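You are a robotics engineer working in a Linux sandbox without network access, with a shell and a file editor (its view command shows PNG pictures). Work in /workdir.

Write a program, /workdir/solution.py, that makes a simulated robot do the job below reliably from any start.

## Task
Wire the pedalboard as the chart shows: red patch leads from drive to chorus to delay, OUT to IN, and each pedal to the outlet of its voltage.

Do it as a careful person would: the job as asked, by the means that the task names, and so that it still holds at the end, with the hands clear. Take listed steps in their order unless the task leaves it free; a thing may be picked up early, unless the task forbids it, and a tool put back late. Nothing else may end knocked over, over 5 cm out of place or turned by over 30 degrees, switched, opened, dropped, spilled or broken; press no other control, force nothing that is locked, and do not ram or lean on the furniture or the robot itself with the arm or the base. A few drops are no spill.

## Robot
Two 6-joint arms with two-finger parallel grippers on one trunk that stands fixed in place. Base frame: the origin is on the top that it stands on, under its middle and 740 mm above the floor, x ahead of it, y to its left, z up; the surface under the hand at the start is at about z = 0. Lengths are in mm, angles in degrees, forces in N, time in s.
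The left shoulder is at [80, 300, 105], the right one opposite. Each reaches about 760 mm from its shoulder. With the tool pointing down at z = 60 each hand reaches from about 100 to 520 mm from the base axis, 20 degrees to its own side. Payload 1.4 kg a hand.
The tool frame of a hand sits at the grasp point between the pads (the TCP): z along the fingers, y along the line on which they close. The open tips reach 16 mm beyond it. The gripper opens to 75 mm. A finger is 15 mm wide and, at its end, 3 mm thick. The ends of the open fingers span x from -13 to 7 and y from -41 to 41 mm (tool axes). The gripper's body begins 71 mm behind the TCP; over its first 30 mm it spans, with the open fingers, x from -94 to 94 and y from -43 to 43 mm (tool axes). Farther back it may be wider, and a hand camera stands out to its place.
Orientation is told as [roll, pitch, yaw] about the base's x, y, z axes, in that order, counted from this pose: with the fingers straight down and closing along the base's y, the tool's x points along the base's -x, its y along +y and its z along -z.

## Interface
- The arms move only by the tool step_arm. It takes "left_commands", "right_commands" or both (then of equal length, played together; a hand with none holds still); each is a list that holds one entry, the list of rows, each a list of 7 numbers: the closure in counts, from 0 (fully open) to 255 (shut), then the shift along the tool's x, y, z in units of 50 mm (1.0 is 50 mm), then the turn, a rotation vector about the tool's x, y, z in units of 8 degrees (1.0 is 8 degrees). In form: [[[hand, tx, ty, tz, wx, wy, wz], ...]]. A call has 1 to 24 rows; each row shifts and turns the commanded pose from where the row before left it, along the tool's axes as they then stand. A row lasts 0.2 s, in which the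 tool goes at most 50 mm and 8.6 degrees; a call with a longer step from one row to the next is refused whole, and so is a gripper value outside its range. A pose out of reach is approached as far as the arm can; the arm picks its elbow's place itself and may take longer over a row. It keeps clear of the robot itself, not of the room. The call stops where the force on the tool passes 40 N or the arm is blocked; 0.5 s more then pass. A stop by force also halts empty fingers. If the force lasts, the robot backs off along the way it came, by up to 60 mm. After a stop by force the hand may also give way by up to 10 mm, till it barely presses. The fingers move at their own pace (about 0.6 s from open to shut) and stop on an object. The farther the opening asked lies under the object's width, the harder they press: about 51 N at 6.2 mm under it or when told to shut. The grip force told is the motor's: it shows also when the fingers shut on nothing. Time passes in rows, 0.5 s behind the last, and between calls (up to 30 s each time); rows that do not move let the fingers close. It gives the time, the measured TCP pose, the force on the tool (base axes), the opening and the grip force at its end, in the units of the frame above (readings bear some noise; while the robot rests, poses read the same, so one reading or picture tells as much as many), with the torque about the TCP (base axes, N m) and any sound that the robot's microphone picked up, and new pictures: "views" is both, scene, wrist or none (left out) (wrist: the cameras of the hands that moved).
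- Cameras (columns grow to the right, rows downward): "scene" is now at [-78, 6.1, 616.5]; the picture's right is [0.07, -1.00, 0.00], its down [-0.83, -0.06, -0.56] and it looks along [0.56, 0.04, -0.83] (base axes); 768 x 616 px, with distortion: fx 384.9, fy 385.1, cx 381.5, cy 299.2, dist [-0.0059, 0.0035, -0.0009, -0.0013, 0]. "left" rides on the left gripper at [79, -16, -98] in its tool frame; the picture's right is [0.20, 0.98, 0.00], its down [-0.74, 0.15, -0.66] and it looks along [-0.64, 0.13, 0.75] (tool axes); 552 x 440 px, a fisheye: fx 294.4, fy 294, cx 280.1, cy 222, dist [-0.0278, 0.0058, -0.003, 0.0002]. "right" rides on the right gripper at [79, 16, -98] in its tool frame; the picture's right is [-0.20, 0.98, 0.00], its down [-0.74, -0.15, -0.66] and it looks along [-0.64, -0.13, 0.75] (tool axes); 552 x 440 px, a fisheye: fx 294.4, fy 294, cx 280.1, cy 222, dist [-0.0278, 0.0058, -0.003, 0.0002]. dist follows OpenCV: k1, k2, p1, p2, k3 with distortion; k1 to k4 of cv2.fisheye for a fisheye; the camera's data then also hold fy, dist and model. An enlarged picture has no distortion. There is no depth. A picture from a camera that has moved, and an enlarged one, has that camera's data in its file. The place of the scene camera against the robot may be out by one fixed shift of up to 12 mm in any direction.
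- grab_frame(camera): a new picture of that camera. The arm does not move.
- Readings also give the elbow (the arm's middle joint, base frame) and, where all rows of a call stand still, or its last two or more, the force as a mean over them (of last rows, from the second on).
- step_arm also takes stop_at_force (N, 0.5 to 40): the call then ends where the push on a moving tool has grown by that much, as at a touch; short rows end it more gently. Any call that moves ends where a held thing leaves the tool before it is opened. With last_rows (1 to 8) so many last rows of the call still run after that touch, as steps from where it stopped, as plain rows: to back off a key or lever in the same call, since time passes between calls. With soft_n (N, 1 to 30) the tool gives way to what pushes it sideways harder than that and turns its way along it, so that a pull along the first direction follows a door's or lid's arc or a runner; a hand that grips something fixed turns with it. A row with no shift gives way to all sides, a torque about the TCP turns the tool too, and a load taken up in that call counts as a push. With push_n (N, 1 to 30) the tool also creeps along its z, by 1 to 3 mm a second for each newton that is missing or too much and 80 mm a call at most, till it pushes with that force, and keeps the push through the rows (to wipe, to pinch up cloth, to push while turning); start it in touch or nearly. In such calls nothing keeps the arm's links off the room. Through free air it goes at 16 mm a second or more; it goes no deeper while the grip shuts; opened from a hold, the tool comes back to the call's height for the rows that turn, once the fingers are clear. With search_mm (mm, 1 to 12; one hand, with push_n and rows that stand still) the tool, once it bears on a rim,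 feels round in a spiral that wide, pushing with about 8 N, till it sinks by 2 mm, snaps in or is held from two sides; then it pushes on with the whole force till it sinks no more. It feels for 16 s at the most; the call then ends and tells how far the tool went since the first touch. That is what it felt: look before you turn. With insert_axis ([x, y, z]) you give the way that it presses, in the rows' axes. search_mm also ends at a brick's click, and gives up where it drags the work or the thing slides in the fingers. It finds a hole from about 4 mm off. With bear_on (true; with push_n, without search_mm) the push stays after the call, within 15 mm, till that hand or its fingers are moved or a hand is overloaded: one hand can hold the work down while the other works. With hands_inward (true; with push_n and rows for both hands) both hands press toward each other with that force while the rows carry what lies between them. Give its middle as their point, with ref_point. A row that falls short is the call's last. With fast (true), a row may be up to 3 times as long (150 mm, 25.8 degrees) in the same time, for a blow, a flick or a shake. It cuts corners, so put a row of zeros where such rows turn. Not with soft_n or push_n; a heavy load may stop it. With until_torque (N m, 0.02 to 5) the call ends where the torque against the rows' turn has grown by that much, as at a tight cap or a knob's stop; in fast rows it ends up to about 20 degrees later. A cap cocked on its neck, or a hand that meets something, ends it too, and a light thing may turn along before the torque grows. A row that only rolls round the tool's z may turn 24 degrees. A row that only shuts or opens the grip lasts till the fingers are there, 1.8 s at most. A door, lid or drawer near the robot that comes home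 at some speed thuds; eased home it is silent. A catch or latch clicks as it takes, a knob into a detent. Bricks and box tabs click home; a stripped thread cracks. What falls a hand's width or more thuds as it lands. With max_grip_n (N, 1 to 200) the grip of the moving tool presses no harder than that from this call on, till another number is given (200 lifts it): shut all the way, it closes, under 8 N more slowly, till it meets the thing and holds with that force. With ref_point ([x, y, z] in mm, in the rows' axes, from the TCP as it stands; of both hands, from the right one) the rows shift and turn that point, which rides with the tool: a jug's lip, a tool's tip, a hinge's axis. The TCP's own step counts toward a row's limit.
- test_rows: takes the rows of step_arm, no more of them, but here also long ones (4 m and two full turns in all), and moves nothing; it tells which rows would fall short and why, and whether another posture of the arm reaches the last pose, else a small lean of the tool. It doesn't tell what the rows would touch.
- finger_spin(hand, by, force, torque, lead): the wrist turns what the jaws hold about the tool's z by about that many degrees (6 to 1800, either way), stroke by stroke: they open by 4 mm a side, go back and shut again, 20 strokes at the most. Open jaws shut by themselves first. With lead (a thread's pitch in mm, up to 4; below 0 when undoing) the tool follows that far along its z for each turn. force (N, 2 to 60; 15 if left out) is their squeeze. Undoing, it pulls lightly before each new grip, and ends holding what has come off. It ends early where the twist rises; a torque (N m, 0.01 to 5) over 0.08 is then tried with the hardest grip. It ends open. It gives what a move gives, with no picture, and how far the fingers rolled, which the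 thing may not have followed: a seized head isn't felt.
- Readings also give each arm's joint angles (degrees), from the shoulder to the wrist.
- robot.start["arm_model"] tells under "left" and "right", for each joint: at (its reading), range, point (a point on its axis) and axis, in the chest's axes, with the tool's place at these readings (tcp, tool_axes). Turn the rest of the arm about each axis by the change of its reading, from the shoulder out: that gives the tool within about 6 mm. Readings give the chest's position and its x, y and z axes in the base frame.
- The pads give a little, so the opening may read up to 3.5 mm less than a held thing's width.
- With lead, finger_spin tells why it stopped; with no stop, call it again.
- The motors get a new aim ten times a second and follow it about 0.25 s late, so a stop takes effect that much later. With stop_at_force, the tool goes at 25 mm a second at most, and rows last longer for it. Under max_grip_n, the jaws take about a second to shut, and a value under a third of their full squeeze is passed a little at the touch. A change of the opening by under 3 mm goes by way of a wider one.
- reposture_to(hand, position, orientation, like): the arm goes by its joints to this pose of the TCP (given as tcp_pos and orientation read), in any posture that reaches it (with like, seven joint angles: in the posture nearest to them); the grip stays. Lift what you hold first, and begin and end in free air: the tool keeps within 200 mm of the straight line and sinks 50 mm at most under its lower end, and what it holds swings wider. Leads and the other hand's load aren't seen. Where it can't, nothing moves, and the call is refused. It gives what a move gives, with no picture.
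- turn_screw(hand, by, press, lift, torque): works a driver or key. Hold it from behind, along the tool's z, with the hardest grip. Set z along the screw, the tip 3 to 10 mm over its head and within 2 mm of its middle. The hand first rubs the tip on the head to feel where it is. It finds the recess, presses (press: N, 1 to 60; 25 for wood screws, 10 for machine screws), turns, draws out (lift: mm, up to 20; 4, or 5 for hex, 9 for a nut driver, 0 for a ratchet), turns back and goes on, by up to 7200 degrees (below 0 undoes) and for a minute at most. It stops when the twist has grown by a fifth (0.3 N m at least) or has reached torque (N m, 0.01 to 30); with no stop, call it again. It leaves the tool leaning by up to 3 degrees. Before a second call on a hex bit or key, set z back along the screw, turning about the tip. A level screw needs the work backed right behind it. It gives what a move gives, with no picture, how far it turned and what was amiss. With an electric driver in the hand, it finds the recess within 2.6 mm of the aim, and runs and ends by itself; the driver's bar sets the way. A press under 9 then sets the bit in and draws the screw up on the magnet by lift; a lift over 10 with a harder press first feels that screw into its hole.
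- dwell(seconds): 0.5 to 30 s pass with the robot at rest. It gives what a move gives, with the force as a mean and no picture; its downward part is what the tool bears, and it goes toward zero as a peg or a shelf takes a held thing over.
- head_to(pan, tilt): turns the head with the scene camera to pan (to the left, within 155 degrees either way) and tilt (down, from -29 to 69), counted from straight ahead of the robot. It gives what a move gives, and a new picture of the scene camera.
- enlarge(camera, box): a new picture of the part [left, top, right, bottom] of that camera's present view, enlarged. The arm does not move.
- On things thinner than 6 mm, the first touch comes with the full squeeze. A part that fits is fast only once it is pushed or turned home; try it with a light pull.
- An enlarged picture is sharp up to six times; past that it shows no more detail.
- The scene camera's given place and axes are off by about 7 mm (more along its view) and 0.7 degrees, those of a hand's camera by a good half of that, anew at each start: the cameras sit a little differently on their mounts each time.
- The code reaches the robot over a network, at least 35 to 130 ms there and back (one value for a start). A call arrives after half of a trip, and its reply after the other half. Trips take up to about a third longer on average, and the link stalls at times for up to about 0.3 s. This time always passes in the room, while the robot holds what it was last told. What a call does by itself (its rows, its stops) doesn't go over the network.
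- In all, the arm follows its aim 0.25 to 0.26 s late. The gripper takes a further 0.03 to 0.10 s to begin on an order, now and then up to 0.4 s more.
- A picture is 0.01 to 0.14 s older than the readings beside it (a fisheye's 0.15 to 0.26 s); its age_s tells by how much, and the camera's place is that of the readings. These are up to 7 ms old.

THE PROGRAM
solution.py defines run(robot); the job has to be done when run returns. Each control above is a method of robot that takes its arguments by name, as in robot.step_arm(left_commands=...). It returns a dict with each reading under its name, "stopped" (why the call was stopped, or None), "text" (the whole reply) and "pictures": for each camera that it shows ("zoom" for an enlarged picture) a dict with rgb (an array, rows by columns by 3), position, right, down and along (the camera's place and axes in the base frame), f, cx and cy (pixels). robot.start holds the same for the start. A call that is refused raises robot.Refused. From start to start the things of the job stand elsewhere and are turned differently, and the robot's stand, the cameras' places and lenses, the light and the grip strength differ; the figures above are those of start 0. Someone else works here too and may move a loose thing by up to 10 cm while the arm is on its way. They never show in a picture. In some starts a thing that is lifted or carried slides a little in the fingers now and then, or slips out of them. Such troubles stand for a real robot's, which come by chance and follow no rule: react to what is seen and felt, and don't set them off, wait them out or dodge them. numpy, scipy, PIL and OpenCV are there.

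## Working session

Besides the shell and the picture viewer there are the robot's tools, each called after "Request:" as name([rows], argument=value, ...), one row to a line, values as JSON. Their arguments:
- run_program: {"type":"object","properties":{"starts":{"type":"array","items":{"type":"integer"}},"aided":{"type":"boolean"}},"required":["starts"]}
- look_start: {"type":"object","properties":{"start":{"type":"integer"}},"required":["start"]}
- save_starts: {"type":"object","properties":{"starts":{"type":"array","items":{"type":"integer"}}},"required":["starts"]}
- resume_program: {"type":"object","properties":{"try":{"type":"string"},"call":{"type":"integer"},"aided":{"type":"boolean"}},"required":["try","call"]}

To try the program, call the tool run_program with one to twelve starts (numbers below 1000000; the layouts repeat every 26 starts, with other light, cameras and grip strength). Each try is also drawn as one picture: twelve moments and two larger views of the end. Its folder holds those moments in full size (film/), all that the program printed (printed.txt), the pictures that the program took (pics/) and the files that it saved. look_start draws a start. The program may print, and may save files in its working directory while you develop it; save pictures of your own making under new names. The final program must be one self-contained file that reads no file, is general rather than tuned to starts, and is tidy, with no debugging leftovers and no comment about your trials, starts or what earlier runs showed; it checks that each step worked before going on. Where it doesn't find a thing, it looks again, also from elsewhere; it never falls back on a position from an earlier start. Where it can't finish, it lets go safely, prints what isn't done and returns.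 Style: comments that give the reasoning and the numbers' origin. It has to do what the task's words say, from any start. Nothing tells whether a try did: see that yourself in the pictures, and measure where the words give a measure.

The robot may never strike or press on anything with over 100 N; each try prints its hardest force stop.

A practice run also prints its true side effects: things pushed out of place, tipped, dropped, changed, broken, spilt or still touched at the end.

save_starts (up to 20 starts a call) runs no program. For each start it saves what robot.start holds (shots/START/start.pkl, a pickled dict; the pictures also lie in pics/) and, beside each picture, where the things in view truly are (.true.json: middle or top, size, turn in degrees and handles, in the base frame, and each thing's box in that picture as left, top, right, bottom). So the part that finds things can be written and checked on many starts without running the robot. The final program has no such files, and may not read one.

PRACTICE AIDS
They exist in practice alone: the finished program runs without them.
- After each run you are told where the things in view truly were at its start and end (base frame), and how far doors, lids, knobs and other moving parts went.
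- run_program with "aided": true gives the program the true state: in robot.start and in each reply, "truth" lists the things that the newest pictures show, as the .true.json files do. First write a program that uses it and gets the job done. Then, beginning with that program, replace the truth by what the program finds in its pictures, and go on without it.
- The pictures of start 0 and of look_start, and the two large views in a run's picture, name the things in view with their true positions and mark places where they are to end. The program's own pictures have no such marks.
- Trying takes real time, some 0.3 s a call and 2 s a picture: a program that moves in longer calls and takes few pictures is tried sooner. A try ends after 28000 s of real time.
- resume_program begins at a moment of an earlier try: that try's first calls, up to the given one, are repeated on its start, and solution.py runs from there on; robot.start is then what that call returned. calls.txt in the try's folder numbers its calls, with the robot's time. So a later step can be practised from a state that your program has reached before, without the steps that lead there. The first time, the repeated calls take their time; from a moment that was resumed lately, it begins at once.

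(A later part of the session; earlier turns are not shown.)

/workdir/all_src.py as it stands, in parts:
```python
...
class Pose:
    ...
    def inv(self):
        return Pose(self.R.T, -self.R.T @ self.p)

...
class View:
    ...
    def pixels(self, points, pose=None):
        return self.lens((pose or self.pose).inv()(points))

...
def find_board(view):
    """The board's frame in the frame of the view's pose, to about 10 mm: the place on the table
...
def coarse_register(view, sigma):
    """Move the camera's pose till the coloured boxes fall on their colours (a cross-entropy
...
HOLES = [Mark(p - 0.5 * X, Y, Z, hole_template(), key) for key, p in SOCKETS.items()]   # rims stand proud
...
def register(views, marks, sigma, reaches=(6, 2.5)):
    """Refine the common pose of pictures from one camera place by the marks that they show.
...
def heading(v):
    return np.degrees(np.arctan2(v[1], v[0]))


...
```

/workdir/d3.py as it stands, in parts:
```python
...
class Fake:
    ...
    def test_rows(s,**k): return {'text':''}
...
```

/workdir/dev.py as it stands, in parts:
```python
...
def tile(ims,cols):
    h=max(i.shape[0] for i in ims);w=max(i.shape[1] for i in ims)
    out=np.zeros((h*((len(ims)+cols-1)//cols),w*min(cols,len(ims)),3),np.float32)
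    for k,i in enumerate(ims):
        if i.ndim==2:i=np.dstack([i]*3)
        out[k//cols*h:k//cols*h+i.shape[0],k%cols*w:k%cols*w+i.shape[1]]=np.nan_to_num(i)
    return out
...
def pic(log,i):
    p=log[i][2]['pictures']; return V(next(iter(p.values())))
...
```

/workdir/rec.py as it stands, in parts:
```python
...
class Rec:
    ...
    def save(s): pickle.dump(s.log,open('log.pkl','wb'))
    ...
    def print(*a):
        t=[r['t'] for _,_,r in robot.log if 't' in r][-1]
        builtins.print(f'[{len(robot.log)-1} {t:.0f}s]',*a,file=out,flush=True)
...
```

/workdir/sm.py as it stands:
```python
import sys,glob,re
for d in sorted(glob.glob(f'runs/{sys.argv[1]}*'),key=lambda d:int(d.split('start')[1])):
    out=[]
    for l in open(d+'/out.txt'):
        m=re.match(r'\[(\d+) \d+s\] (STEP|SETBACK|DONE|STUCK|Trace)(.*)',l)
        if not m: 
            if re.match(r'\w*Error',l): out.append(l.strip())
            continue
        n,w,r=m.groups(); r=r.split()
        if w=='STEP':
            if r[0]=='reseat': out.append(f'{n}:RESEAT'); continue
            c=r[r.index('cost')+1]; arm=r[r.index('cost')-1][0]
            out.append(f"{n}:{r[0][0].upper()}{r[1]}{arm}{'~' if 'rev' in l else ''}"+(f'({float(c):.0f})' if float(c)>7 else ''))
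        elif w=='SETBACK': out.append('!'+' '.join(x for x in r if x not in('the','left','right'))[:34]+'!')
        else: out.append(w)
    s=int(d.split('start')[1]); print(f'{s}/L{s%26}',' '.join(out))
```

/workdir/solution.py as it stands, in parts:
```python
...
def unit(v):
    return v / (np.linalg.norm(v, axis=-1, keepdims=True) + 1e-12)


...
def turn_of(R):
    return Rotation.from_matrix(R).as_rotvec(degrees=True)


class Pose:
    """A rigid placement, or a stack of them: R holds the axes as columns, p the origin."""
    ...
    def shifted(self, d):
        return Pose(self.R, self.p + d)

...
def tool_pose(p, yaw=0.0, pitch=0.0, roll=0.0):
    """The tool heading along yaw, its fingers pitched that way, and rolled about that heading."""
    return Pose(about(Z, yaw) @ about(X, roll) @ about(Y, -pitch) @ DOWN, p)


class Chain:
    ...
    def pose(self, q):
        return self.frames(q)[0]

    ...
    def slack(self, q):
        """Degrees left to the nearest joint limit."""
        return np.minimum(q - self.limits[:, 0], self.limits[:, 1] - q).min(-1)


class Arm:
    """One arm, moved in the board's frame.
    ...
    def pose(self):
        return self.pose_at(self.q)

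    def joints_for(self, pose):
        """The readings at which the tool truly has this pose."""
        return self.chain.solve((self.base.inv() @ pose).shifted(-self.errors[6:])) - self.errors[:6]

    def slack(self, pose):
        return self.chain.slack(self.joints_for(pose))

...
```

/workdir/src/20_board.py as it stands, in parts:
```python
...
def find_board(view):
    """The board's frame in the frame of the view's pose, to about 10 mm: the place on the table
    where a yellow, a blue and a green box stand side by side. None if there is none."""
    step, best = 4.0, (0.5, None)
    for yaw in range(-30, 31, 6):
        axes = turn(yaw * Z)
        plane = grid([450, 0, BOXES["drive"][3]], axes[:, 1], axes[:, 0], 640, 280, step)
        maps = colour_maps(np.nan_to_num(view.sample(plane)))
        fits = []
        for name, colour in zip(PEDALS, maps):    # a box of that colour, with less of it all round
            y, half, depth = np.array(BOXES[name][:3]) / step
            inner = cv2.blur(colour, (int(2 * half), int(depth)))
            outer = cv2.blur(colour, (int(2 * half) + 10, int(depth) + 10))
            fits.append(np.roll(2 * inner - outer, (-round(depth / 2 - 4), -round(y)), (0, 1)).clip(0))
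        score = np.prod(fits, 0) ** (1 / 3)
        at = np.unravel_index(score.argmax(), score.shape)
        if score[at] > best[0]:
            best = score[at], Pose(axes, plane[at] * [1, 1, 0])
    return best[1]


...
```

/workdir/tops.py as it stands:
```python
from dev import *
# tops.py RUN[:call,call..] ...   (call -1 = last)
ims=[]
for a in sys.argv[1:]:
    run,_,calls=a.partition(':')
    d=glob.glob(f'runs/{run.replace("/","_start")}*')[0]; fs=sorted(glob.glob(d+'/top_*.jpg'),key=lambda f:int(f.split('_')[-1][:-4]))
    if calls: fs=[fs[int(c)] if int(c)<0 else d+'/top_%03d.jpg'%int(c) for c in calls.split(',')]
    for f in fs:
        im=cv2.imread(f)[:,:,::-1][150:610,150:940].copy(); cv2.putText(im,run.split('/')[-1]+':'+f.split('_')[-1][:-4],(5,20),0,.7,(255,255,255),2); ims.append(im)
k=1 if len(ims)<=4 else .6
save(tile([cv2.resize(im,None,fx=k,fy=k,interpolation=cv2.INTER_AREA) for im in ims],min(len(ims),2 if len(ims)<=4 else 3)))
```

```bash
cd /workdir; python sm.py 017; cat runs/017_start86/out.txt | tail -20; tail -20 runs/017_start87/out.txt
```

```text
78/L0 29:P1l 55:P0l 87:C3r~(22) 105:P3l !arm was stopped (out of reach)! 126:T3l !arm was stopped (out of reach)! 142:P3l !arm was stopped (out of reach)! 163:P3l !arm was stopped (out of reach)! 184:C3r~ 202:T3l 217:P3l !arm was stopped (out of reach)! 239:P3l(13) !arm was stopped (out of reach)! STUCK
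79/L1 33:T9r 48:P1l 73:P0r 99:P2l(17) 127:P3l
80/L2 28:P6r 51:C7l~ 68:P7r 92:P2l 116:P3r 140:P1l(14) 165:P0l
81/L3 32:P6r 54:T7r !hand holds 0.0 mm instead of 3.4! 66:T7r(12) !hand holds 0.0 mm instead of 3.4! 78:T7r(14) !hand holds 0.0 mm instead of 3.4! 90:T7r(10) !arm fell short! 105:P7r !arm fell short! 116:C7l~ 134:P7r !grip is too near tip for plug to g! 157:P7r !arm was stopped (stopped in row 5 ! 170:P7r(9) 196:P0l 236:P1r 261:P3l(16) !arm was stopped (out of reach)! 283:P3l(16) !arm was stopped (out of reach)! 301:C3r~(18) 319:P3l(17) !arm fell short! 335:T3l(18) 350:T3l(22) 365:P3l(23) !arm was stopped (out of reach)! 381:T3l(25) !arm was stopped (out of reach)! 395:P2l(25) !arm was stopped (out of reach)! 416:C2l(31) 433:C3l(19) 450:P3l(19) 476:P2l
82/L4 30:C8l~ 45:C9l~(10) 60:T8r !hand holds 0.2 mm instead of 3.4! 72:T8r 85:T6r 101:P8r 123:C9l~ 141:P9r 165:P1l 190:P0r 222:P3l(19) 248:P2l
83/L5 27:T9r(8) 42:P1l 66:P0r 91:P3l(11) 116:P2l
84/L6 32:P8r 55:P9r 79:C4l~ 95:T5l(7) 110:C1l~(14) 126:P0l(9) 150:P1l 174:P2l(19) !arm was stopped (out of reach)! 194:P2l(18) !arm was stopped (out of reach)! 214:P2l(23) !arm was stopped (out of reach)! 235:P3l(24) !arm was stopped (out of reach)! 256:P3l(24) !arm was stopped (out of reach)! 280:P3l(29) !arm was stopped (out of reach)! 302:C2l(26) 319:T2l(17) 334:P2l(15) !arm was stopped (out of reach)! 352:C2l(20) 369:T2l(17) 384:T2l(17) 399:P2l(13) !arm was stopped (out of reach)! STUCK
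85/L7 27:T7r !hand holds 0.0 mm instead of 3.4! 39:T7r(8) 55:P3l !arm was stopped (out of reach)! 74:C3r~ 92:P3l 116:P2l 140:P1l 167:P0l
86/L8 Trace
87/L9 Trace
[18 11s] Traceback (most recent call last):
  File "solution.py", line 1820, in run
    try: _run(robot)
         ~~~~^^^^^^^
  File "solution.py", line 1730, in run
    bench.look()
    ~~~~~~~~~~^^
  File "solution.py", line 1018, in look
    views = (self.scene and self.follow_frame()) or self.find_frame()
                                                    ~~~~~~~~~~~~~~~^^
  File "solution.py", line 989, in find_frame
    raise Setback("the pedalboard isn't in sight")
<run_path>.Setback: the pedalboard isn't in sight

[18 11s] Traceback (most recent call last):
  File "solution.py", line 1820, in run
    try: _run(robot)
         ~~~~^^^^^^^
  File "solution.py", line 1730, in run
    bench.look()
    ~~~~~~~~~~^^
  File "solution.py", line 1018, in look
    views = (self.scene and self.follow_frame()) or self.find_frame()
                                                    ~~~~~~~~~~~~~~~^^
  File "solution.py", line 989, in find_frame
    raise Setback("the pedalboard isn't in sight")
<run_path>.Setback: the pedalboard isn't in sight
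```

```bash
cd /workdir && grep -h "short:" runs/017_*/out.txt | cut -c1-330 | head -30; cat runs/017_start86/calls.txt | cut -c1-150 | head -20; cat dev.py d2.py
```

```text
[79 91s]    test left hand would fall short: row 1, 2, 3, 4, 5, 6 (row 1: the arm would meet the robot's body; short by 13.0 mm and 4.0 degrees; another posture of the arm reaches the last pose)
[80 91s]    test left hand would fall short: row 1, 2, 3, 4, 5, 6 (row 1: the arm would meet the robot's body; short by 13.0 mm and 4.0 degrees; no clear posture reaches the last pose from here; it does with the tool turned by [-2.0, 15.0, -1.0] degrees about the base axes)
[81 91s]    test left hand would fall short: row 1, 2, 3, 4, 5, 6 (row 1: the arm would meet the robot's body; short by 13.0 mm and 4.0 degrees; no clear posture reaches the last pose from here; it does with the tool turned by [-3.0, 15.0, -1.0] degrees about the base axes)
[82 91s]    test left hand would fall short: row 1, 2, 3, 4, 5, 6 (row 1: the arm would meet the robot's body; short by 13.0 mm and 4.0 degrees; no clear posture reaches the last pose from here; it does with the tool turned by [-9.0, 28.0, -2.0] degrees about the base axes)
[83 91s]    test left hand would fall short: row 1, 2, 3, 4, 5, 6 (row 1: the arm would meet the robot's body; short by 13.0 mm and 4.0 degrees; no clear posture reaches the last pose from here; it does with the tool turned by [-1.0, 15.0, -1.0] degrees about the base axes)
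[84 91s]    test left hand would fall short: row 1, 2, 3, 4, 5, 6 (row 1: the arm would meet the robot's body; short by 13.0 mm and 4.0 degrees; no clear posture reaches the last pose from here; it does with the tool turned by [-3.0, 15.0, -1.0] degrees about the base axes)
[85 91s]    test left hand would fall short: row 1, 2, 3, 4, 5, 6 (row 1: the arm would meet the robot's body; short by 13.0 mm and 4.0 degrees; another posture of the arm reaches the last pose)
[86 91s]    test left hand would fall short: row 1, 2, 3, 4, 5, 6 (row 1: the arm would meet the robot's body; short by 13.0 mm and 4.0 degrees; another posture of the arm reaches the last pose)
[104 118s]    test left hand would fall short: row 2 (row 2: the arm would meet the robot's body; short by 4.0 mm and 0.0 degrees; no clear posture reaches the last pose from here; it does with the tool turned by [-8.0, 10.0, -7.0] degrees about the base axes)
[111 130s]    short: ["left hand out of reach, approached as far as the arm can: row 4 (row 4: the arm would meet the robot's body; short by 5.0 mm and 1.0 degrees)"]
[131 153s]    short: ["left hand out of reach, approached as far as the arm can: row 5 (row 5: the arm would meet the robot's body; short by 10.0 mm and 0.0 degrees)"]
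[141 159s]    test left hand would fall short: row 2 (row 2: the arm would meet the robot's body; short by 5.0 mm and 0.0 degrees; no clear posture reaches the last pose from here; it does with the tool turned by [2.0, 14.0, -5.0] degrees about the base axes)
[148 171s]    short: ["left hand out of reach, approached as far as the arm can: row 2 (row 2: the arm would meet the robot's body; short by 4.0 mm and 1.0 degrees)"]
[162 183s]    test left hand would fall short: row 2 (row 2: the arm would meet the robot's body; short by 4.0 mm and 0.0 degrees; no clear posture reaches the last pose from here; it does with the tool turned by [3.0, 14.0, -5.0] degrees about the base axes)
[169 196s]    short: ["left hand out of reach, approached as far as the arm can: row 5 (row 5: the arm would meet the robot's body; short by 8.0 mm and 2.0 degrees)"]
[183 208s]    test left hand would fall short: row 2 (row 2: the arm would meet the robot's body; short by 3.0 mm and 0.0 degrees; no clear posture reaches the last pose from here; it does with the tool turned by [2.0, 14.0, -5.0] degrees about the base axes)
[223 264s]    short: ["left hand out of reach, approached as far as the arm can: row 5 (row 5: the arm would meet the robot's body; short by 19.0 mm and 3.0 degrees)"]
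[225 266s]    short: ["left hand out of reach, approached as far as the arm can: row 1 (row 1: the arm would meet the robot's body; short by 6.0 mm and 0.0 degrees)"]
[236 273s]    test left hand would fall short: row 2 (row 2: the arm would meet the robot's body; short by 40.0 mm and 0.0 degrees; no clear posture reaches the last pose from here; it does with the tool turned by [4.0, 14.0, 0.0] degrees about the base axes)
[237 273s]    test left hand would fall short: row 2 (row 2: the arm would meet the robot's body; short by 40.0 mm and 0.0 degrees; another posture of the arm reaches the last pose)
[238 273s]    test left hand would fall short: row 2 (row 2: the arm would meet the robot's body; short by 40.0 mm and 0.0 degrees; another posture of the arm reaches the last pose)
[245 285s]    short: ["left hand out of reach, approached as far as the arm can: row 1 (row 1: the arm would meet the robot's body; short by 11.0 mm and 2.0 degrees)"]
[247 287s]    short: ["left hand out of reach, approached as far as the arm can: row 1 (row 1: the arm would meet the robot's body; short by 8.0 mm and 1.0 degrees)"]
[257 294s]    test left hand would fall short: row 2 (row 2: the arm would meet the robot's body; short by 44.0 mm and 0.0 degrees; no clear posture reaches the last pose from here; it does with the tool turned by [5.0, 14.0, 0.0] degrees about the base axes)
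[258 294s]    test left hand would fall short: row 2 (row 2: the arm would meet the robot's body; short by 44.0 mm and 0.0 degrees; another posture of the arm reaches the last pose)
[259 294s]    test left hand would fall short: row 2 (row 2: the arm would meet the robot's body; short by 44.0 mm and 0.0 degrees; another posture of the arm reaches the last pose)
[260 294s]    test left hand would fall short: row 2 (row 2: the arm would meet the robot's body; short by 44.0 mm and 0.0 degrees; another posture of the arm reaches the last pose)
[268 344s]    short: ["left hand out of reach, approached as far as the arm can: row 9 (row 9: the arm would meet the robot's body; short by 3.0 mm and 6.0 degrees)"]
[270 346s]    short: ["left hand out of reach, approached as far as the arm can: row 1 (row 1: the arm would meet the robot's body; short by 23.0 mm and 1.0 degrees)"]
[272 347s]    short: ["left hand out of reach, approached as far as the arm can: row 1 (row 1: the arm would meet the robot's body; short by 14.0 mm and 1.0 degrees)"]
1 2.0 s step_arm
2 4.0 s step_arm
3 5.3 s head_to
4 5.6 s enlarge
5 5.7 s enlarge
6 5.8 s enlarge
7 7.2 s head_to
8 7.5 s enlarge
9 7.6 s enlarge
10 7.8 s enlarge
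11 9.3 s head_to
12 9.6 s enlarge
13 9.7 s enlarge
14 9.9 s enlarge
15 11.2 s head_to
16 11.5 s enlarge
17 11.6 s enlarge
18 11.8 s enlarge
import glob, pickle, json, sys, os
_src=''.join(open(f).read() for f in sorted(glob.glob('/workdir/src/*.py')))
open('/workdir/all_src.py','w').write(_src)
exec(compile(_src,'/workdir/all_src.py','exec'))
np.set_printoptions(precision=2,suppress=True,linewidth=220)
def loadpic(f):
    f=f[:-4] if f.endswith('.png') else f
    p=json.load(open(f+'.json')); p['rgb']=cv2.imread(f+'.png')[:,:,::-1].copy(); return p
_r=open('/workdir/rec.py').read();exec(_r[:_r.index('class Rec')]);loadlog=_loadlog
def V(p):
    if 'rgb' not in p: p=dict(p,rgb=cv2.imread(p['file'])[:,:,::-1].copy())
    return View(p)
def save(im,name='a'):
    cv2.imwrite(f'/workdir/v/{name}.png',np.nan_to_num(im).clip(0,255).astype(np.uint8)[...,::-1] if im.ndim==3 else np.nan_to_num(im).clip(0,255).astype(np.uint8))
def tile(ims,cols):
    h=max(i.shape[0] for i in ims);w=max(i.shape[1] for i in ims)
    out=np.zeros((h*((len(ims)+cols-1)//cols),w*min(cols,len(ims)),3),np.float32)
    for k,i in enumerate(ims):
        if i.ndim==2:i=np.dstack([i]*3)
        out[k//cols*h:k//cols*h+i.shape[0],k%cols*w:k%cols*w+i.shape[1]]=np.nan_to_num(i)
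    return out
def toolpose(r,h): return Pose(Rotation.from_euler('xyz',r[h+'_orientation'],degrees=True).as_matrix()@DOWN,r[h+'_tcp_pos'])
def draw_plug(v,kind,pose,tool=None,gap=0,col=(0,255,0),im=None):
    im=v.rgb.copy() if im is None else im
    pts,_,_=outline(kind,pose.inv()(v.pose.p))
    hid=behind_fingers((tool.inv()@pose)(pts),tool.inv()(v.pose.p),gap) if tool is not None else np.zeros(len(pts),bool)
    for p,hh in zip(v.pixels(pose(pts)),hid): cv2.circle(im,tuple(int(round(x)) for x in p),1,(0,0,255) if hh else col,-1)
    return im
def commands(log,h):
    "commanded pose after each call"
    cmd=toolpose(log[0][2],h); out={}
    for i,(n,k,r) in enumerate(log):
        if n=='step_arm' and h+'_commands' in k:
            for row in k[h+'_commands'][0]: cmd=cmd@Pose(turn(np.array(row[4:])*8),np.array(row[1:4])*50)
            out[i]=cmd
            if r['stopped']: cmd=toolpose(r,h)
    return out
def notes(run): return pickle.load(open(glob.glob(f'/workdir/runs/{run}*')[0]+'/notes.pkl','rb'))
def note(*a,**k): pass
def pic(log,i):
    p=log[i][2]['pictures']; return V(next(iter(p.values())))
def labels_of(log):
    i=[i for i,l in enumerate(log) if l[0]=='head_to'][0]
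    s=pic(log,i); B=find_board(s); s.pose=B.inv()@s.told; coarse_register(s,[12]*3+[.8]*3)
    zs=[pic(log,i+k) for k in (1,2,3)]
    for z in zs: z.pose=s.pose
    register(zs[:2],HOLES,[10]*3+[.5]*3,(8,3)); return print_marks(zs[:2]),zs
def look_of(run,n):
    log=loadlog(run); k=[k for w,i,k in notes(run) if w=='look' and i==n][0]
    vs=[pic(log,j) for j in [i for i in range(n+1) if log[i][0]=='enlarge' and log[i][1]['camera']=='scene'][-3:]]
    for v in vs: v.pose=Pose(*k['scene'])
    return Overhead(vs),vs,k
from dev import *
def scene_of(run):
    log=loadlog(run); pic=lambda i,c: V(log[i][2]['pictures'][c])
    s=pic(3,'scene'); B=find_board(s); s.pose=B.inv()@s.told; coarse_register(s,[12]*3+[.8]*3)
    zs=[pic(i,'zoom') for i in (4,5,6)]
    for z in zs: z.pose=s.pose
    register(zs[:2],HOLES,[10]*3+[.5]*3,(8,3)); s.pose=zs[2].pose=zs[0].pose
    return s,zs
def mosaic(views,step=1.0,z=3):
    g=grid([-40,-90,z],-Y,-X,440,300,step); out=np.full(g.shape,np.nan,np.float32)
    for v in views[::-1]:
        im=v.sample(g); ok=~np.isnan(im[...,0]); out[ok]=im[ok]
    return out
def show_top(o,plugs=(),lines=(),crop=None,mask=False):
    im=np.ascontiguousarray(o.rgb.copy())
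    if mask: im=np.ascontiguousarray(np.dstack([255*o.maps['red'],255*o.maps['black'],160*o.maps['hidden']]))
    P=lambda p:tuple(int(v) for v in cells(p)[::-1])
    for k,l in enumerate(lines):
        if l is not None:
            for p in l: cv2.circle(im,P(p),1,[(0,255,255),(255,0,255),(255,255,0),(255,255,255),(80,160,255)][k%5],-1)
    for p in plugs:
        cv2.line(im,P(p.at(0.)),P(p.at(p.kind.length)),(0,255,0),1); cv2.circle(im,P(p.at(0.)),2,(0,255,0),-1)
    im=np.ascontiguousarray(im[::-1,::-1])
    for p in plugs:
        c=P(p.at(-8.)); cv2.putText(im,'%.2f'%p.score,(im.shape[1]-c[0],im.shape[0]-c[1]),0,.4,(255,255,255),1)
    return im
```

```bash
cd /workdir && cat > t29.py <<'E'
from d2 import *
ims=[]
for run in ('017_start86','017_start87'):
    log=loadlog(run)
    for i in (3,):
        s=pic(log,i); B=find_board(s); print(run,B.p,heading(B.R[:,0])); s.pose=B.inv()@s.told; print(coarse_register(s,[12]*3+[.8]*3))
        zs=[pic(log,i+k) for k in (1,2,3)]
        for z in zs: z.pose=s.pose
        for z in zs[:2]:
            im=z.rgb.copy()
            for m in HOLES: cv2.circle(im,tuple(int(v) for v in z.pixels(m.centre)),2,(0,255,0),-1)
            ims.append(im)
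        print(len(register(zs[:2],HOLES,[10]*3+[.5]*3,(8,3))))
save(tile(ims,2))
E
python t29.py
```

```text
017_start86 [714.19 217.58   0.  ] -6.000000000000001
0.6119228849555939
0
017_start87 [704.16 122.1    0.  ] -6.000000000000001
0.5576180650723419
0
```

View /workdir/v/a.png

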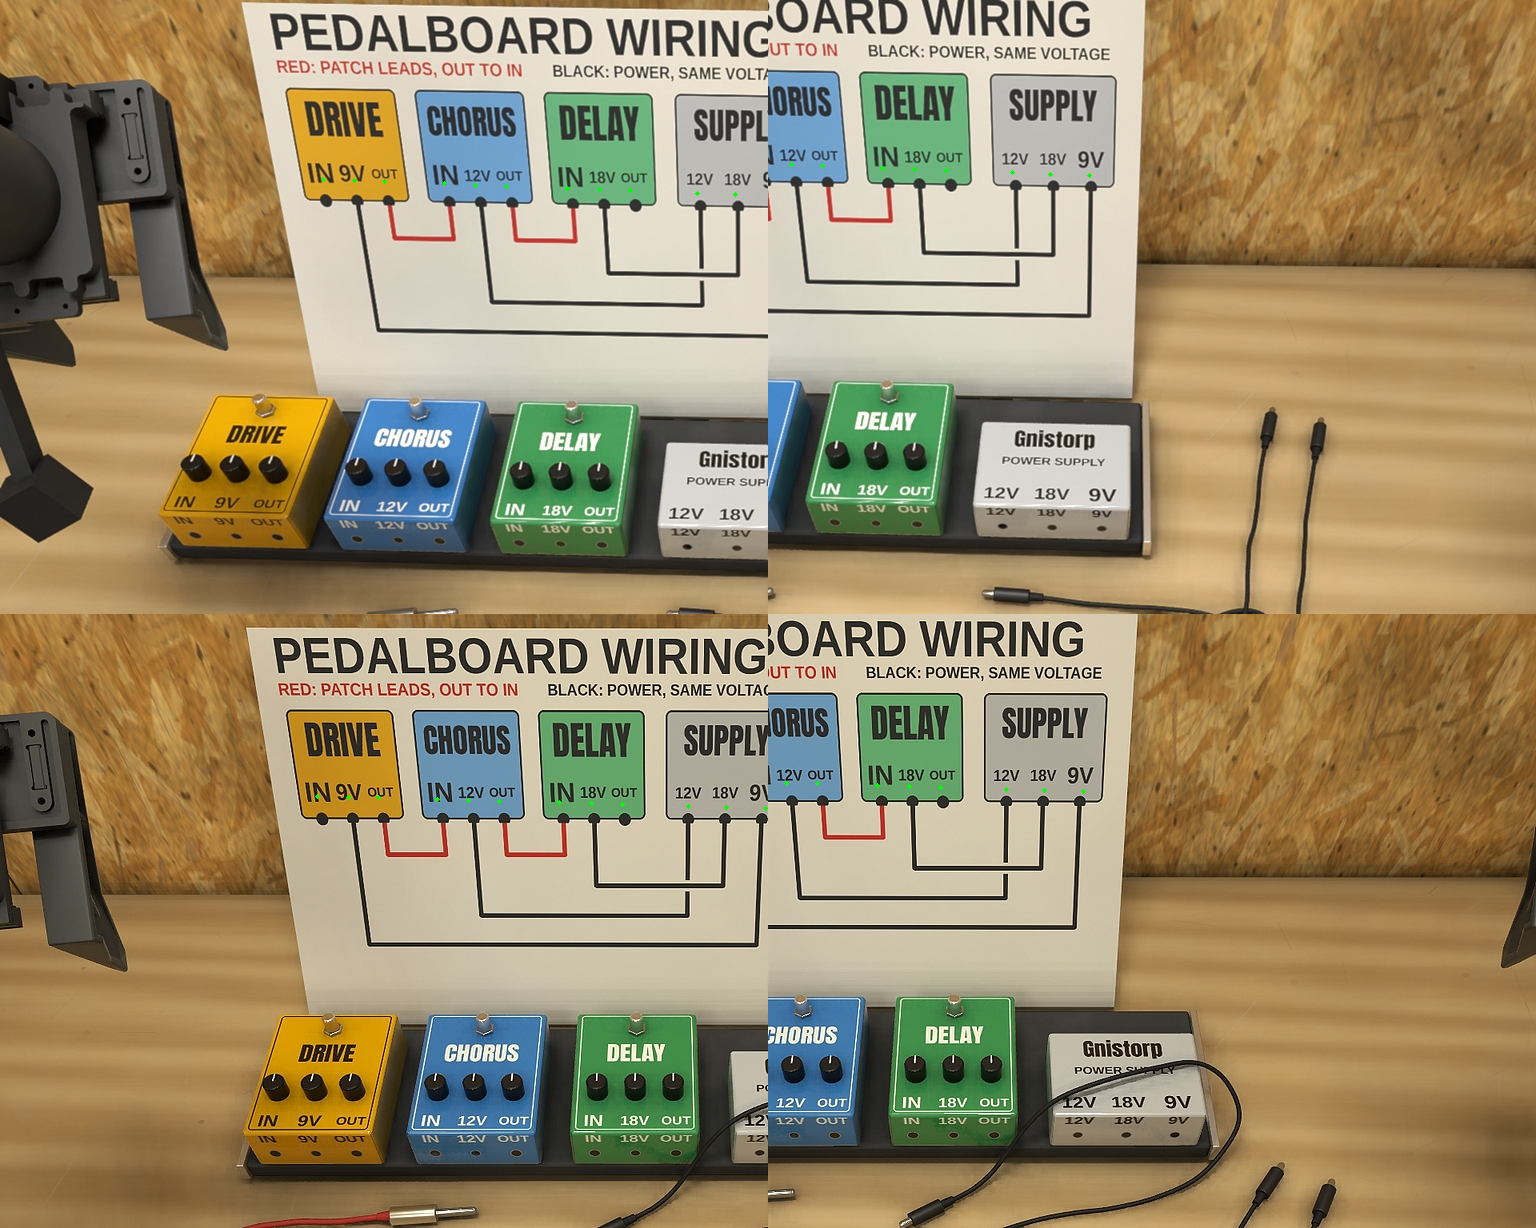

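```bash
cd /workdir && sed -i 's/plane = grid(\[450, 0, BOXES\["drive"\]\[3\]\], axes\[:, 1\], axes\[:, 0\], 640, 280, step)/plane = grid([420, 0, BOXES["drive"][3]], axes[:, 1], axes[:, 0], 640, 200, step)/' src/20_board.py && sed -i 's/where a yellow, a blue and a green box stand side by side. None if there is none."""/where a yellow, a blue and a green box stand side by side. None if there is none. The search\n    ends with the arms'"'"' reach, short of where the chart shows the same three colours."""/' src/20_board.py && python t29.py; grep -v "sight\|tip\|fit\|test\|short" runs/017_start78/out.txt | cut -c1-170 | sed -n 1,60p; python tops.py 017/78:28,78,102,123,181,199
```

```text
017_start86 [356. 204.   0.] 0.0
0.6382453873201382
17
017_start87 [340.  72.   0.] 0.0
0.5990100527700025
18
[15 18s]    errors [ 0.1 -0.4  0.3 -0.8 -0.9  0.4 -5.8 -0.3 -1. ]
[25 28s]    errors [ 0.3 -0.   0.2 -1.2  0.3 -2.5 -6.  -4.1 -1. ]
[26 30s] look base [-386.9  -76.8] -0.4 [1.0, 0.97, 1.0, 1.0, 1.0, 0.99, 1.0, 1.0, 0.99, 0.99]
[29 30s] STEP plug 1 [-78.9  82.3] -90 left cost 5.8 ('delay', 0) ('pitch', 20, '')
[33 38s]    down [ 0.7 -0.3  0.9 -0.1 -0.2  0. ] [0.2 0.9 3. ]
[35 41s]    gap 12.5
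[41 49s]    before [-4.8  0.2 -0.7]
[42 51s]    entered [ 7.3  0.5 -0. ]
[43 55s]    pushed 12 [33.8  0.8  0.5] [-19.6   4.8  -2.8] snap None
[51 61s] look base [-387.   -76.7] -0.4 [0.98, None, 0.91, 1.0, 1.0, 0.98, 1.0, 1.0, 0.98, 0.99]
[55 61s] STEP plug 0 [-89.6  88.7] 49 left cost 0.0 ('chorus', 2) ('pitch', 20, '')
[58 70s]    down [-2.4  0.4  0.1  0.3  0.5  0. ] [-0.1  0.5  4.4]
[60 73s]    gap 12.5
[66 79s]    before [-3.4 -0.4  1.3]
[67 81s]    entered [ 7.   0.8 -0.1]
[68 85s]    pushed 12 [33.7  1.5  0.5] [-20.6   3.8  -2.3] snap None
[76 91s] look base [-387.   -76.7] -0.4 [None, None, 0.91, 1.0, 1.0, 0.97, 1.0, 1.0, 0.99, 0.99]
[87 91s] STEP carry 3 [-207.7  136.3] -61 right cost 22.3 ([-205.0, 25.0], -60) ('pitch', -30, 'rev')
[91 104s]    down [-0.1 -0.5 -0.3 -0.   0.  -0.3] [0.8 1.9 1.9]
[93 107s]    gap 12.3
[102 118s] look base [-386.9  -76.7] -0.4 [None, None, 1.0, 1.0, 1.0, 0.98, 1.0, 1.0, 0.99, 1.0]
[105 118s] STEP plug 3 [-203.8   23.5] -51 left cost -0.2 ('chorus', 0) ('pitch', 20, '')
[108 126s]    down [-2.5  1.8  0.2  0.7  0.4 -0.4] [0.1 0.3 8.2]
[110 129s]    gap 12.6
[116 137s] SETBACK the left arm was stopped (out of reach)
[123 142s] look base [-386.9  -76.7] -0.4 [None, None, 0.98, 0.99, 1.0, 0.98, 1.0, 1.0, 0.99, 1.0]
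[126 142s] STEP tow 3 [-203.9   11. ] -49 left cost 3.3 ([-220.0, 34.0], -61) ([-235.0, 46.0], [-243.0, 74.0])
[128 149s]    cable at (np.float64(0.9369999969621334), array([0.8, 0.9, 0. ]))
[130 152s]    cable 3.0 [-0.5  2.3 -0.4  0.3  0.7 -0.3] [-1.4 -1.8  4.8]
[132 154s] SETBACK the left arm was stopped (out of reach)
[139 159s] look base [-386.9  -76.7] -0.4 [None, None, 1.0, 0.99, 1.0, 0.97, 1.0, 1.0, 0.99, 0.99]
[142 159s] STEP plug 3 [-213.    40.4] -50 left cost 2.0 ('chorus', 0) ('pitch', 20, '')
[145 168s]    down [-0.8  3.9 -0.1  0.7  0.3 -0.2] [-2.3  0.5  6.5]
[147 170s]    gap 12.4
[153 178s] SETBACK the left arm was stopped (out of reach)
[160 183s] look base [-386.9  -76.7] -0.4 [None, None, 1.0, 0.99, 1.0, 0.98, 1.0, 1.0, 0.99, 0.99]
[163 183s] STEP plug 3 [-217.9   10.4] -52 left cost 1.6 ('chorus', 0) ('pitch', 20, '')
[166 192s]    down [-1.9  3.2 -0.2  0.8  0.4 -0.5] [0.4 2.2 7.5]
[168 195s]    gap 12.2
[174 204s] SETBACK the left arm was stopped (out of reach)
[181 208s] look base [-386.9  -76.7] -0.4 [None, None, 0.99, 1.0, 1.0, 0.98, 1.0, 1.0, 0.99, 0.99]
[184 208s] STEP carry 3 [-219.8    9.2] -49 right cost 3.5 ([-220.0, 10.0], -40) ('pitch', -20, 'rev')
[188 220s]    down [ 1.7  0.7  0.9  0.3 -0.4 -0.2] [ 0.6 -0.   2.1]
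[190 223s]    gap 12.4
[199 233s] look base [-386.9  -76.7] -0.4 [None, None, 0.97, 0.99, 1.0, 0.98, 1.0, 1.0, 0.99, 1.0]
[202 233s] STEP tow 3 [-218.4    8.4] -39 left cost 3.8 ([-242.0, 26.0], -34) ([-255.0, 39.0], [-281.0, 54.0])
[204 241s]    cable at (np.float64(0.9495130262807904), array([-0.5, -0.6, -0. ]))
[206 244s]    cable 3.1 [-1.3  0.7 -0.4  0.1  0.3  0. ] [-0.5  2.   5.6]
[207 245s]    towed 3.1 [ 0.3  0.4  3.  -0.1 -0.1 -0.4] [0.3 1.3 2.8]
[214 251s] look base [-386.9  -76.7] -0.4 [None, None, 1.0, 1.0, 1.0, 0.98, 1.0, 1.0, 0.99, 0.99]
[217 251s] STEP plug 3 [-236.7   29. ] -34 left cost 3.2 ('chorus', 0) ('pitch', 20, '')
[220 260s]    down [ 0.2  3.4 -0.1  0.7  0.4 -0.4] [-1.9 -1.   5.3]
[222 263s]    gap 12.6
[226 267s] SETBACK the left arm was stopped (out of reach)
[234 273s] look base [-386.9  -76.7] -0.4 [None, None, 0.96, 0.96, 1.0, 0.98, 1.0, 1.0, 0.99, 0.99]
[239 273s] STEP plug 3 [-247.3  119.9] -17 left cost 13.3 ('chorus', 0) ('pitch', 20, '')
[242 282s]    down [-1.9  3.  -1.2  0.7  0.7 -0.3] [-1.5  0.7  6.8]
[244 285s]    gap 12.4
[248 288s] SETBACK the left arm was stopped (out of reach)
[256 294s] look base [-386.9  -76.7] -0.4 [None, None, 0.92, 0.93, 1.0, 0.98, 1.0, 1.0, 0.99, 1.0][ WARN:0@0.256] global loadsave.cpp:275 findDecoder imread_('runs/017_start78/top_028.jpg'): can't open/read file: check file path/integrity
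Traceback (most recent call last):
  File "/workdir/tops.py", line 9, in <module>
    im=cv2.imread(f)[:,:,::-1][150:610,150:940].copy(); cv2.putText(im,run.split('/')[-1]+':'+f.split('_')[-1][:-4],(5,20),0,.7,(255,255,255),2); ims.append(im)
       ~~~~~~~~~~~~~^^^^^^^^^^
TypeError: 'NoneType' object is not subscriptable
```

```bash
cd /workdir && cat > x2.py <<'E'
def run(robot):
    import pickle,time,re
    rng=np.random.default_rng(int(abs(robot.start['left_tcp_pos'][0]*1000+robot.start['left_tcp_pos'][2]*10)))
    arm=Arm(robot,'left'); out=[]
    while len(out)<500:
        p=np.array([rng.uniform(60,300),rng.uniform(-120,520),rng.choice([15,15,40,80,130])])
        yaw=rng.uniform(-180,180); pitch=rng.choice([5,20,20,30])
        t=tool_pose(p,yaw,pitch)
        if arm.slack(t)<2: continue
        d=unit(p*[1,1,0]-[40,min(p[1],300)*0.8,0])
        safe=None
        for r in (170,130,90):
            s=t.shifted(r*d+30*Z)
            if all(arm.slack(Pose(t.R,t.p+(s.p-t.p)*f))>1 for f in np.linspace(0,1,6)): safe=s; break
        if safe is None: continue
        q=arm.joints_for(safe); mid=[arm.chain.pose(arm.q+(q-arm.q)*f).shifted(60*Z*(f<1)) for f in (.33,.66,1)]
        goals=[arm.command]+mid+[t]
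        steps=[a.inv()@b for a,b in zip(goals,goals[1:])]
        rows=[[0,*map(float,s.p/50),*map(float,turn_of(s.R)/8)] for s in steps]
        try: text=robot.test_rows(left_commands=[rows])['text']
        except robot.Refused as e: text='refused '+str(e)
        out.append((p,yaw,pitch,safe.p,text))
    pickle.dump(out,open('coll.pkl','wb'))
E
cat src/10* src/20* src/30* x2.py > solution.py
```

```text
(no output)
```

Request:
run_program(starts=[78,79,80,81,82,83], aided=true)

```text
start 78: the program ran to its end; ended at 27 s after 500 calls; force stops 0; side effects: none; picture: runs/018_start78/film.png
truly, at the start (base frame, mm): red patch lead middle [158.0, 316.0, 3.0]; patch plug middle [229.0, 239.0, 7.0], turned -14.0 degrees; patch plug middle [195.0, 218.0, 7.0], turned -22.0 degrees; red patch lead middle [331.0, 256.0, 3.0]; patch plug middle [349.0, 153.0, 7.0], turned -47.0 degrees; patch plug middle [309.0, 154.0, 7.0], turned -55.0 degrees; black power lead middle [218.0, -146.0, 2.0]; black power plug middle [221.0, 5.0, 6.0], turned -1.0 degrees; black power plug middle [261.0, -1.0, 6.0], turned 2.0 degrees; black power lead middle [339.0, -130.0, 2.0]; black power plug middle [314.0, 11.0, 6.0], turned 24.0 degrees; black power plug middle [352.0, 23.0, 6.0], turned 24.0 degrees; black power lead middle [467.0, -275.0, 2.0]; black power plug middle [597.0, -199.0, 6.0], turned -60.0 degrees; black power plug middle [612.0, -236.0, 6.0], turned -56.0 degrees; pedalboard middle [458.0, 83.0, 40.0], turned -90.0 degrees
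truly, at the end (base frame, mm): red patch lead middle [158.0, 316.0, 3.0]; patch plug middle [229.0, 239.0, 7.0], turned -14.0 degrees; patch plug middle [195.0, 218.0, 7.0], turned -22.0 degrees; red patch lead middle [331.0, 256.0, 3.0]; patch plug middle [349.0, 153.0, 7.0], turned -47.0 degrees; patch plug middle [309.0, 154.0, 7.0], turned -55.0 degrees; black power lead middle [218.0, -146.0, 2.0]; black power plug middle [221.0, 5.0, 6.0], turned -1.0 degrees; black power plug middle [261.0, -1.0, 6.0], turned 2.0 degrees; black power lead middle [339.0, -130.0, 2.0]; black power plug middle [314.0, 11.0, 6.0], turned 24.0 degrees; black power plug middle [352.0, 23.0, 6.0], turned 24.0 degrees; black power lead middle [467.0, -275.0, 2.0]; black power plug middle [597.0, -199.0, 6.0], turned -60.0 degrees; black power plug middle [612.0, -236.0, 6.0], turned -56.0 degrees; pedalboard middle [458.0, 83.0, 40.0], turned -90.0 degrees

start 79: the program ran to its end; ended at 57 s after 500 calls; force stops 0; side effects: none; picture: runs/018_start79/film.png
truly, at the start (base frame, mm): red patch lead middle [180.0, 204.0, 3.0]; patch plug middle [220.0, 107.0, 7.0], turned -34.0 degrees; patch plug middle [181.0, 100.0, 7.0], turned -42.0 degrees; red patch lead middle [346.0, 268.0, 3.0]; patch plug middle [348.0, 163.0, 7.0], turned -56.0 degrees; patch plug middle [308.0, 170.0, 7.0], turned -64.0 degrees; black power lead middle [250.0, -223.0, 4.0]; black power plug middle [226.0, -73.0, 6.0], turned 3.0 degrees; black power plug middle [266.0, -75.0, 5.0], turned 3.0 degrees; black power lead middle [321.0, -199.0, 2.0]; black power plug middle [313.0, -48.0, 6.0], turned 3.0 degrees; black power plug middle [352.0, -52.0, 6.0], turned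 9.0 degrees; black power lead middle [271.0, -328.0, 3.0]; black power plug middle [420.0, -300.0, 6.0], turned -85.0 degrees; black power plug middle [422.0, -340.0, 6.0], turned -60.0 degrees; pedalboard middle [463.0, -12.0, 40.0], turned -89.0 degrees
truly, at the end (base frame, mm): red patch lead middle [180.0, 204.0, 3.0]; patch plug middle [220.0, 107.0, 7.0], turned -34.0 degrees; patch plug middle [181.0, 100.0, 7.0], turned -42.0 degrees; red patch lead middle [346.0, 268.0, 3.0]; patch plug middle [348.0, 163.0, 7.0], turned -56.0 degrees; patch plug middle [308.0, 170.0, 7.0], turned -64.0 degrees; black power lead middle [250.0, -223.0, 4.0]; black power plug middle [226.0, -73.0, 6.0], turned 3.0 degrees; black power plug middle [266.0, -75.0, 5.0], turned 3.0 degrees; black power lead middle [321.0, -199.0, 2.0]; black power plug middle [313.0, -48.0, 6.0], turned 3.0 degrees; black power plug middle [352.0, -52.0, 6.0], turned 9.0 degrees; black power lead middle [271.0, -328.0, 3.0]; black power plug middle [420.0, -300.0, 6.0], turned -85.0 degrees; black power plug middle [422.0, -340.0, 6.0], turned -60.0 degrees; pedalboard middle [463.0, -12.0, 40.0], turned -89.0 degrees

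start 80: the program ran to its end; ended at 43 s after 500 calls; force stops 0; side effects: none; picture: runs/018_start80/film.png
truly, at the start (base frame, mm): red patch lead middle [184.0, 208.0, 3.0]; patch plug middle [263.0, 139.0, 7.0], turned -8.0 degrees; patch plug middle [231.0, 114.0, 7.0], turned -16.0 degrees; red patch lead middle [329.0, 259.0, 3.0]; patch plug middle [355.0, 157.0, 7.0], turned -43.0 degrees; patch plug middle [315.0, 155.0, 7.0], turned -51.0 degrees; black power lead middle [277.0, -196.0, 2.0]; black power plug middle [226.0, -54.0, 6.0], turned 20.0 degrees; black power plug middle [265.0, -46.0, 6.0], turned 23.0 degrees; black power lead middle [367.0, -169.0, 2.0]; black power plug middle [314.0, -39.0, 6.0], turned 39.0 degrees; black power plug middle [348.0, -18.0, 6.0], turned 40.0 degrees; black power lead middle [267.0, -360.0, 2.0]; black power plug middle [417.0, -348.0, 6.0], turned -86.0 degrees; black power plug middle [415.0, -388.0, 6.0], turned -83.0 degrees; pedalboard middle [471.0, 3.0, 40.0], turned -90.0 degrees
truly, at the end (base frame, mm): red patch lead middle [184.0, 208.0, 3.0]; patch plug middle [263.0, 139.0, 7.0], turned -8.0 degrees; patch plug middle [231.0, 114.0, 7.0], turned -16.0 degrees; red patch lead middle [329.0, 259.0, 3.0]; patch plug middle [355.0, 157.0, 7.0], turned -43.0 degrees; patch plug middle [315.0, 155.0, 7.0], turned -51.0 degrees; black power lead middle [277.0, -196.0, 2.0]; black power plug middle [226.0, -54.0, 6.0], turned 20.0 degrees; black power plug middle [265.0, -46.0, 6.0], turned 23.0 degrees; black power lead middle [367.0, -169.0, 2.0]; black power plug middle [314.0, -39.0, 6.0], turned 39.0 degrees; black power plug middle [348.0, -18.0, 6.0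], turned 40.0 degrees; black power lead middle [267.0, -360.0, 2.0]; black power plug middle [417.0, -348.0, 6.0], turned -86.0 degrees; black power plug middle [415.0, -388.0, 6.0], turned -83.0 degrees; pedalboard middle [471.0, 3.0, 40.0], turned -90.0 degrees

start 81: the program ran to its end; ended at 24 s after 500 calls; force stops 0; side effects: none; picture: runs/018_start81/film.png
truly, at the start (base frame, mm): red patch lead middle [266.0, 319.0, 3.0]; patch plug middle [275.0, 214.0, 7.0], turned -52.0 degrees; patch plug middle [235.0, 219.0, 7.0], turned -60.0 degrees; red patch lead middle [199.0, 187.0, 3.0]; patch plug middle [265.0, 105.0, 7.0], turned -18.0 degrees; patch plug middle [229.0, 87.0, 7.0], turned -26.0 degrees; black power lead middle [217.0, -224.0, 2.0]; black power plug middle [227.0, -74.0, 6.0], turned -4.0 degrees; black power plug middle [266.0, -82.0, 6.0], turned 0.0 degrees; black power lead middle [348.0, -148.0, 2.0]; black power plug middle [329.0, 2.0, 6.0], turned 7.0 degrees; black power plug middle [369.0, 1.0, 6.0], turned 10.0 degrees; black power lead middle [472.0, -224.0, 28.0]; black power plug middle [616.0, -242.0, 6.0], turned 53.0 degrees; black power plug middle [600.0, -279.0, 6.0], turned 65.0 degrees; pedalboard middle [465.0, 8.0, 40.0], turned -91.0 degrees
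truly, at the end (base frame, mm): red patch lead middle [266.0, 319.0, 3.0]; patch plug middle [275.0, 214.0, 7.0], turned -52.0 degrees; patch plug middle [235.0, 219.0, 7.0], turned -60.0 degrees; red patch lead middle [199.0, 187.0, 3.0]; patch plug middle [265.0, 105.0, 7.0], turned -18.0 degrees; patch plug middle [229.0, 87.0, 7.0], turned -26.0 degrees; black power lead middle [217.0, -224.0, 2.0]; black power plug middle [227.0, -74.0, 6.0], turned -4.0 degrees; black power plug middle [266.0, -82.0, 6.0], turned 0.0 degrees; black power lead middle [348.0, -148.0, 2.0]; black power plug middle [329.0, 2.0, 6.0], turned 7.0 degrees; black power plug middle [369.0, 1.0, 6.0], turned 10.0 degrees; black power lead middle [472.0, -224.0, 28.0]; black power plug middle [616.0, -242.0, 6.0], turned 53.0 degrees; black power plug middle [600.0, -279.0, 6.0], turned 65.0 degrees; pedalboard middle [465.0, 8.0, 40.0], turned -91.0 degrees

start 82: the program ran to its end; ended at 40 s after 500 calls; force stops 0; side effects: none; picture: runs/018_start82/film.png
truly, at the start (base frame, mm): red patch lead middle [178.0, 209.0, 3.0]; patch plug middle [228.0, 117.0, 7.0], turned -28.0 degrees; patch plug middle [190.0, 105.0, 7.0], turned -36.0 degrees; red patch lead middle [340.0, 308.0, 3.0]; patch plug middle [365.0, 207.0, 7.0], turned -43.0 degrees; patch plug middle [326.0, 205.0, 7.0], turned -51.0 degrees; black power lead middle [321.0, -72.0, 2.0]; black power plug middle [310.0, 78.0, 6.0], turned 7.0 degrees; black power plug middle [350.0, 76.0, 6.0], turned 27.0 degrees; black power lead middle [399.0, -148.0, 2.0]; black power plug middle [327.0, -16.0, 6.0], turned -74.0 degrees; black power plug middle [364.0, -1.0, 6.0], turned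 44.0 degrees; black power lead middle [315.0, -331.0, 2.0]; black power plug middle [465.0, -342.0, 6.0], turned -94.0 degrees; black power plug middle [457.0, -381.0, 6.0], turned -91.0 degrees; pedalboard middle [471.0, 3.0, 40.0], turned -90.0 degrees
truly, at the end (base frame, mm): red patch lead middle [178.0, 209.0, 3.0]; patch plug middle [228.0, 117.0, 7.0], turned -28.0 degrees; patch plug middle [190.0, 105.0, 7.0], turned -36.0 degrees; red patch lead middle [340.0, 308.0, 3.0]; patch plug middle [365.0, 207.0, 7.0], turned -43.0 degrees; patch plug middle [326.0, 205.0, 7.0], turned -51.0 degrees; black power lead middle [321.0, -72.0, 2.0]; black power plug middle [310.0, 78.0, 6.0], turned 7.0 degrees; black power plug middle [350.0, 76.0, 6.0], turned 27.0 degrees; black power lead middle [399.0, -148.0, 2.0]; black power plug middle [327.0, -16.0, 6.0], turned -74.0 degrees; black power plug middle [364.0, -1.0, 6.0], turned 44.0 degrees; black power lead middle [315.0, -331.0, 2.0]; black power plug middle [465.0, -342.0, 6.0], turned -94.0 degrees; black power plug middle [457.0, -381.0, 6.0], turned -91.0 degrees; pedalboard middle [471.0, 3.0, 40.0], turned -90.0 degrees

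start 83: the program ran to its end; ended at 26 s after 500 calls; force stops 0; side effects: none; picture: runs/018_start83/film.png
truly, at the start (base frame, mm): red patch lead middle [216.0, 229.0, 3.0]; patch plug middle [237.0, 127.0, 7.0], turned -45.0 degrees; patch plug middle [197.0, 127.0, 7.0], turned -53.0 degrees; red patch lead middle [354.0, 281.0, 3.0]; patch plug middle [358.0, 177.0, 7.0], turned -55.0 degrees; patch plug middle [318.0, 183.0, 7.0], turned -63.0 degrees; black power lead middle [299.0, -217.0, 7.0]; black power plug middle [218.0, -93.0, 6.0], turned 12.0 degrees; black power plug middle [255.0, -72.0, 5.0], turned 24.0 degrees; black power lead middle [322.0, -136.0, 4.0]; black power plug middle [330.0, 12.0, 5.0], turned -10.0 degrees; black power plug middle [370.0, 8.0, 5.0], turned -9.0 degrees; black power lead middle [309.0, -204.0, 4.0]; black power plug middle [449.0, -262.0, 5.0], turned 54.0 degrees; black power plug middle [425.0, -296.0, 5.0], turned -117.0 degrees; pedalboard middle [471.0, 53.0, 40.0], turned -90.0 degrees
truly, at the end (base frame, mm): red patch lead middle [216.0, 229.0, 3.0]; patch plug middle [237.0, 127.0, 7.0], turned -45.0 degrees; patch plug middle [197.0, 127.0, 7.0], turned -53.0 degrees; red patch lead middle [354.0, 281.0, 3.0]; patch plug middle [358.0, 177.0, 7.0], turned -55.0 degrees; patch plug middle [318.0, 183.0, 7.0], turned -63.0 degrees; black power lead middle [299.0, -217.0, 7.0]; black power plug middle [218.0, -93.0, 6.0], turned 12.0 degrees; black power plug middle [255.0, -72.0, 5.0], turned 24.0 degrees; black power lead middle [322.0, -136.0, 4.0]; black power plug middle [330.0, 12.0, 5.0], turned -10.0 degrees; black power plug middle [370.0, 8.0, 5.0],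 turned -9.0 degrees; black power lead middle [309.0, -204.0, 4.0]; black power plug middle [449.0, -262.0, 5.0], turned 54.0 degrees; black power plug middle [425.0, -296.0, 5.0], turned -117.0 degrees; pedalboard middle [471.0, 53.0, 40.0], turned -90.0 degrees
```

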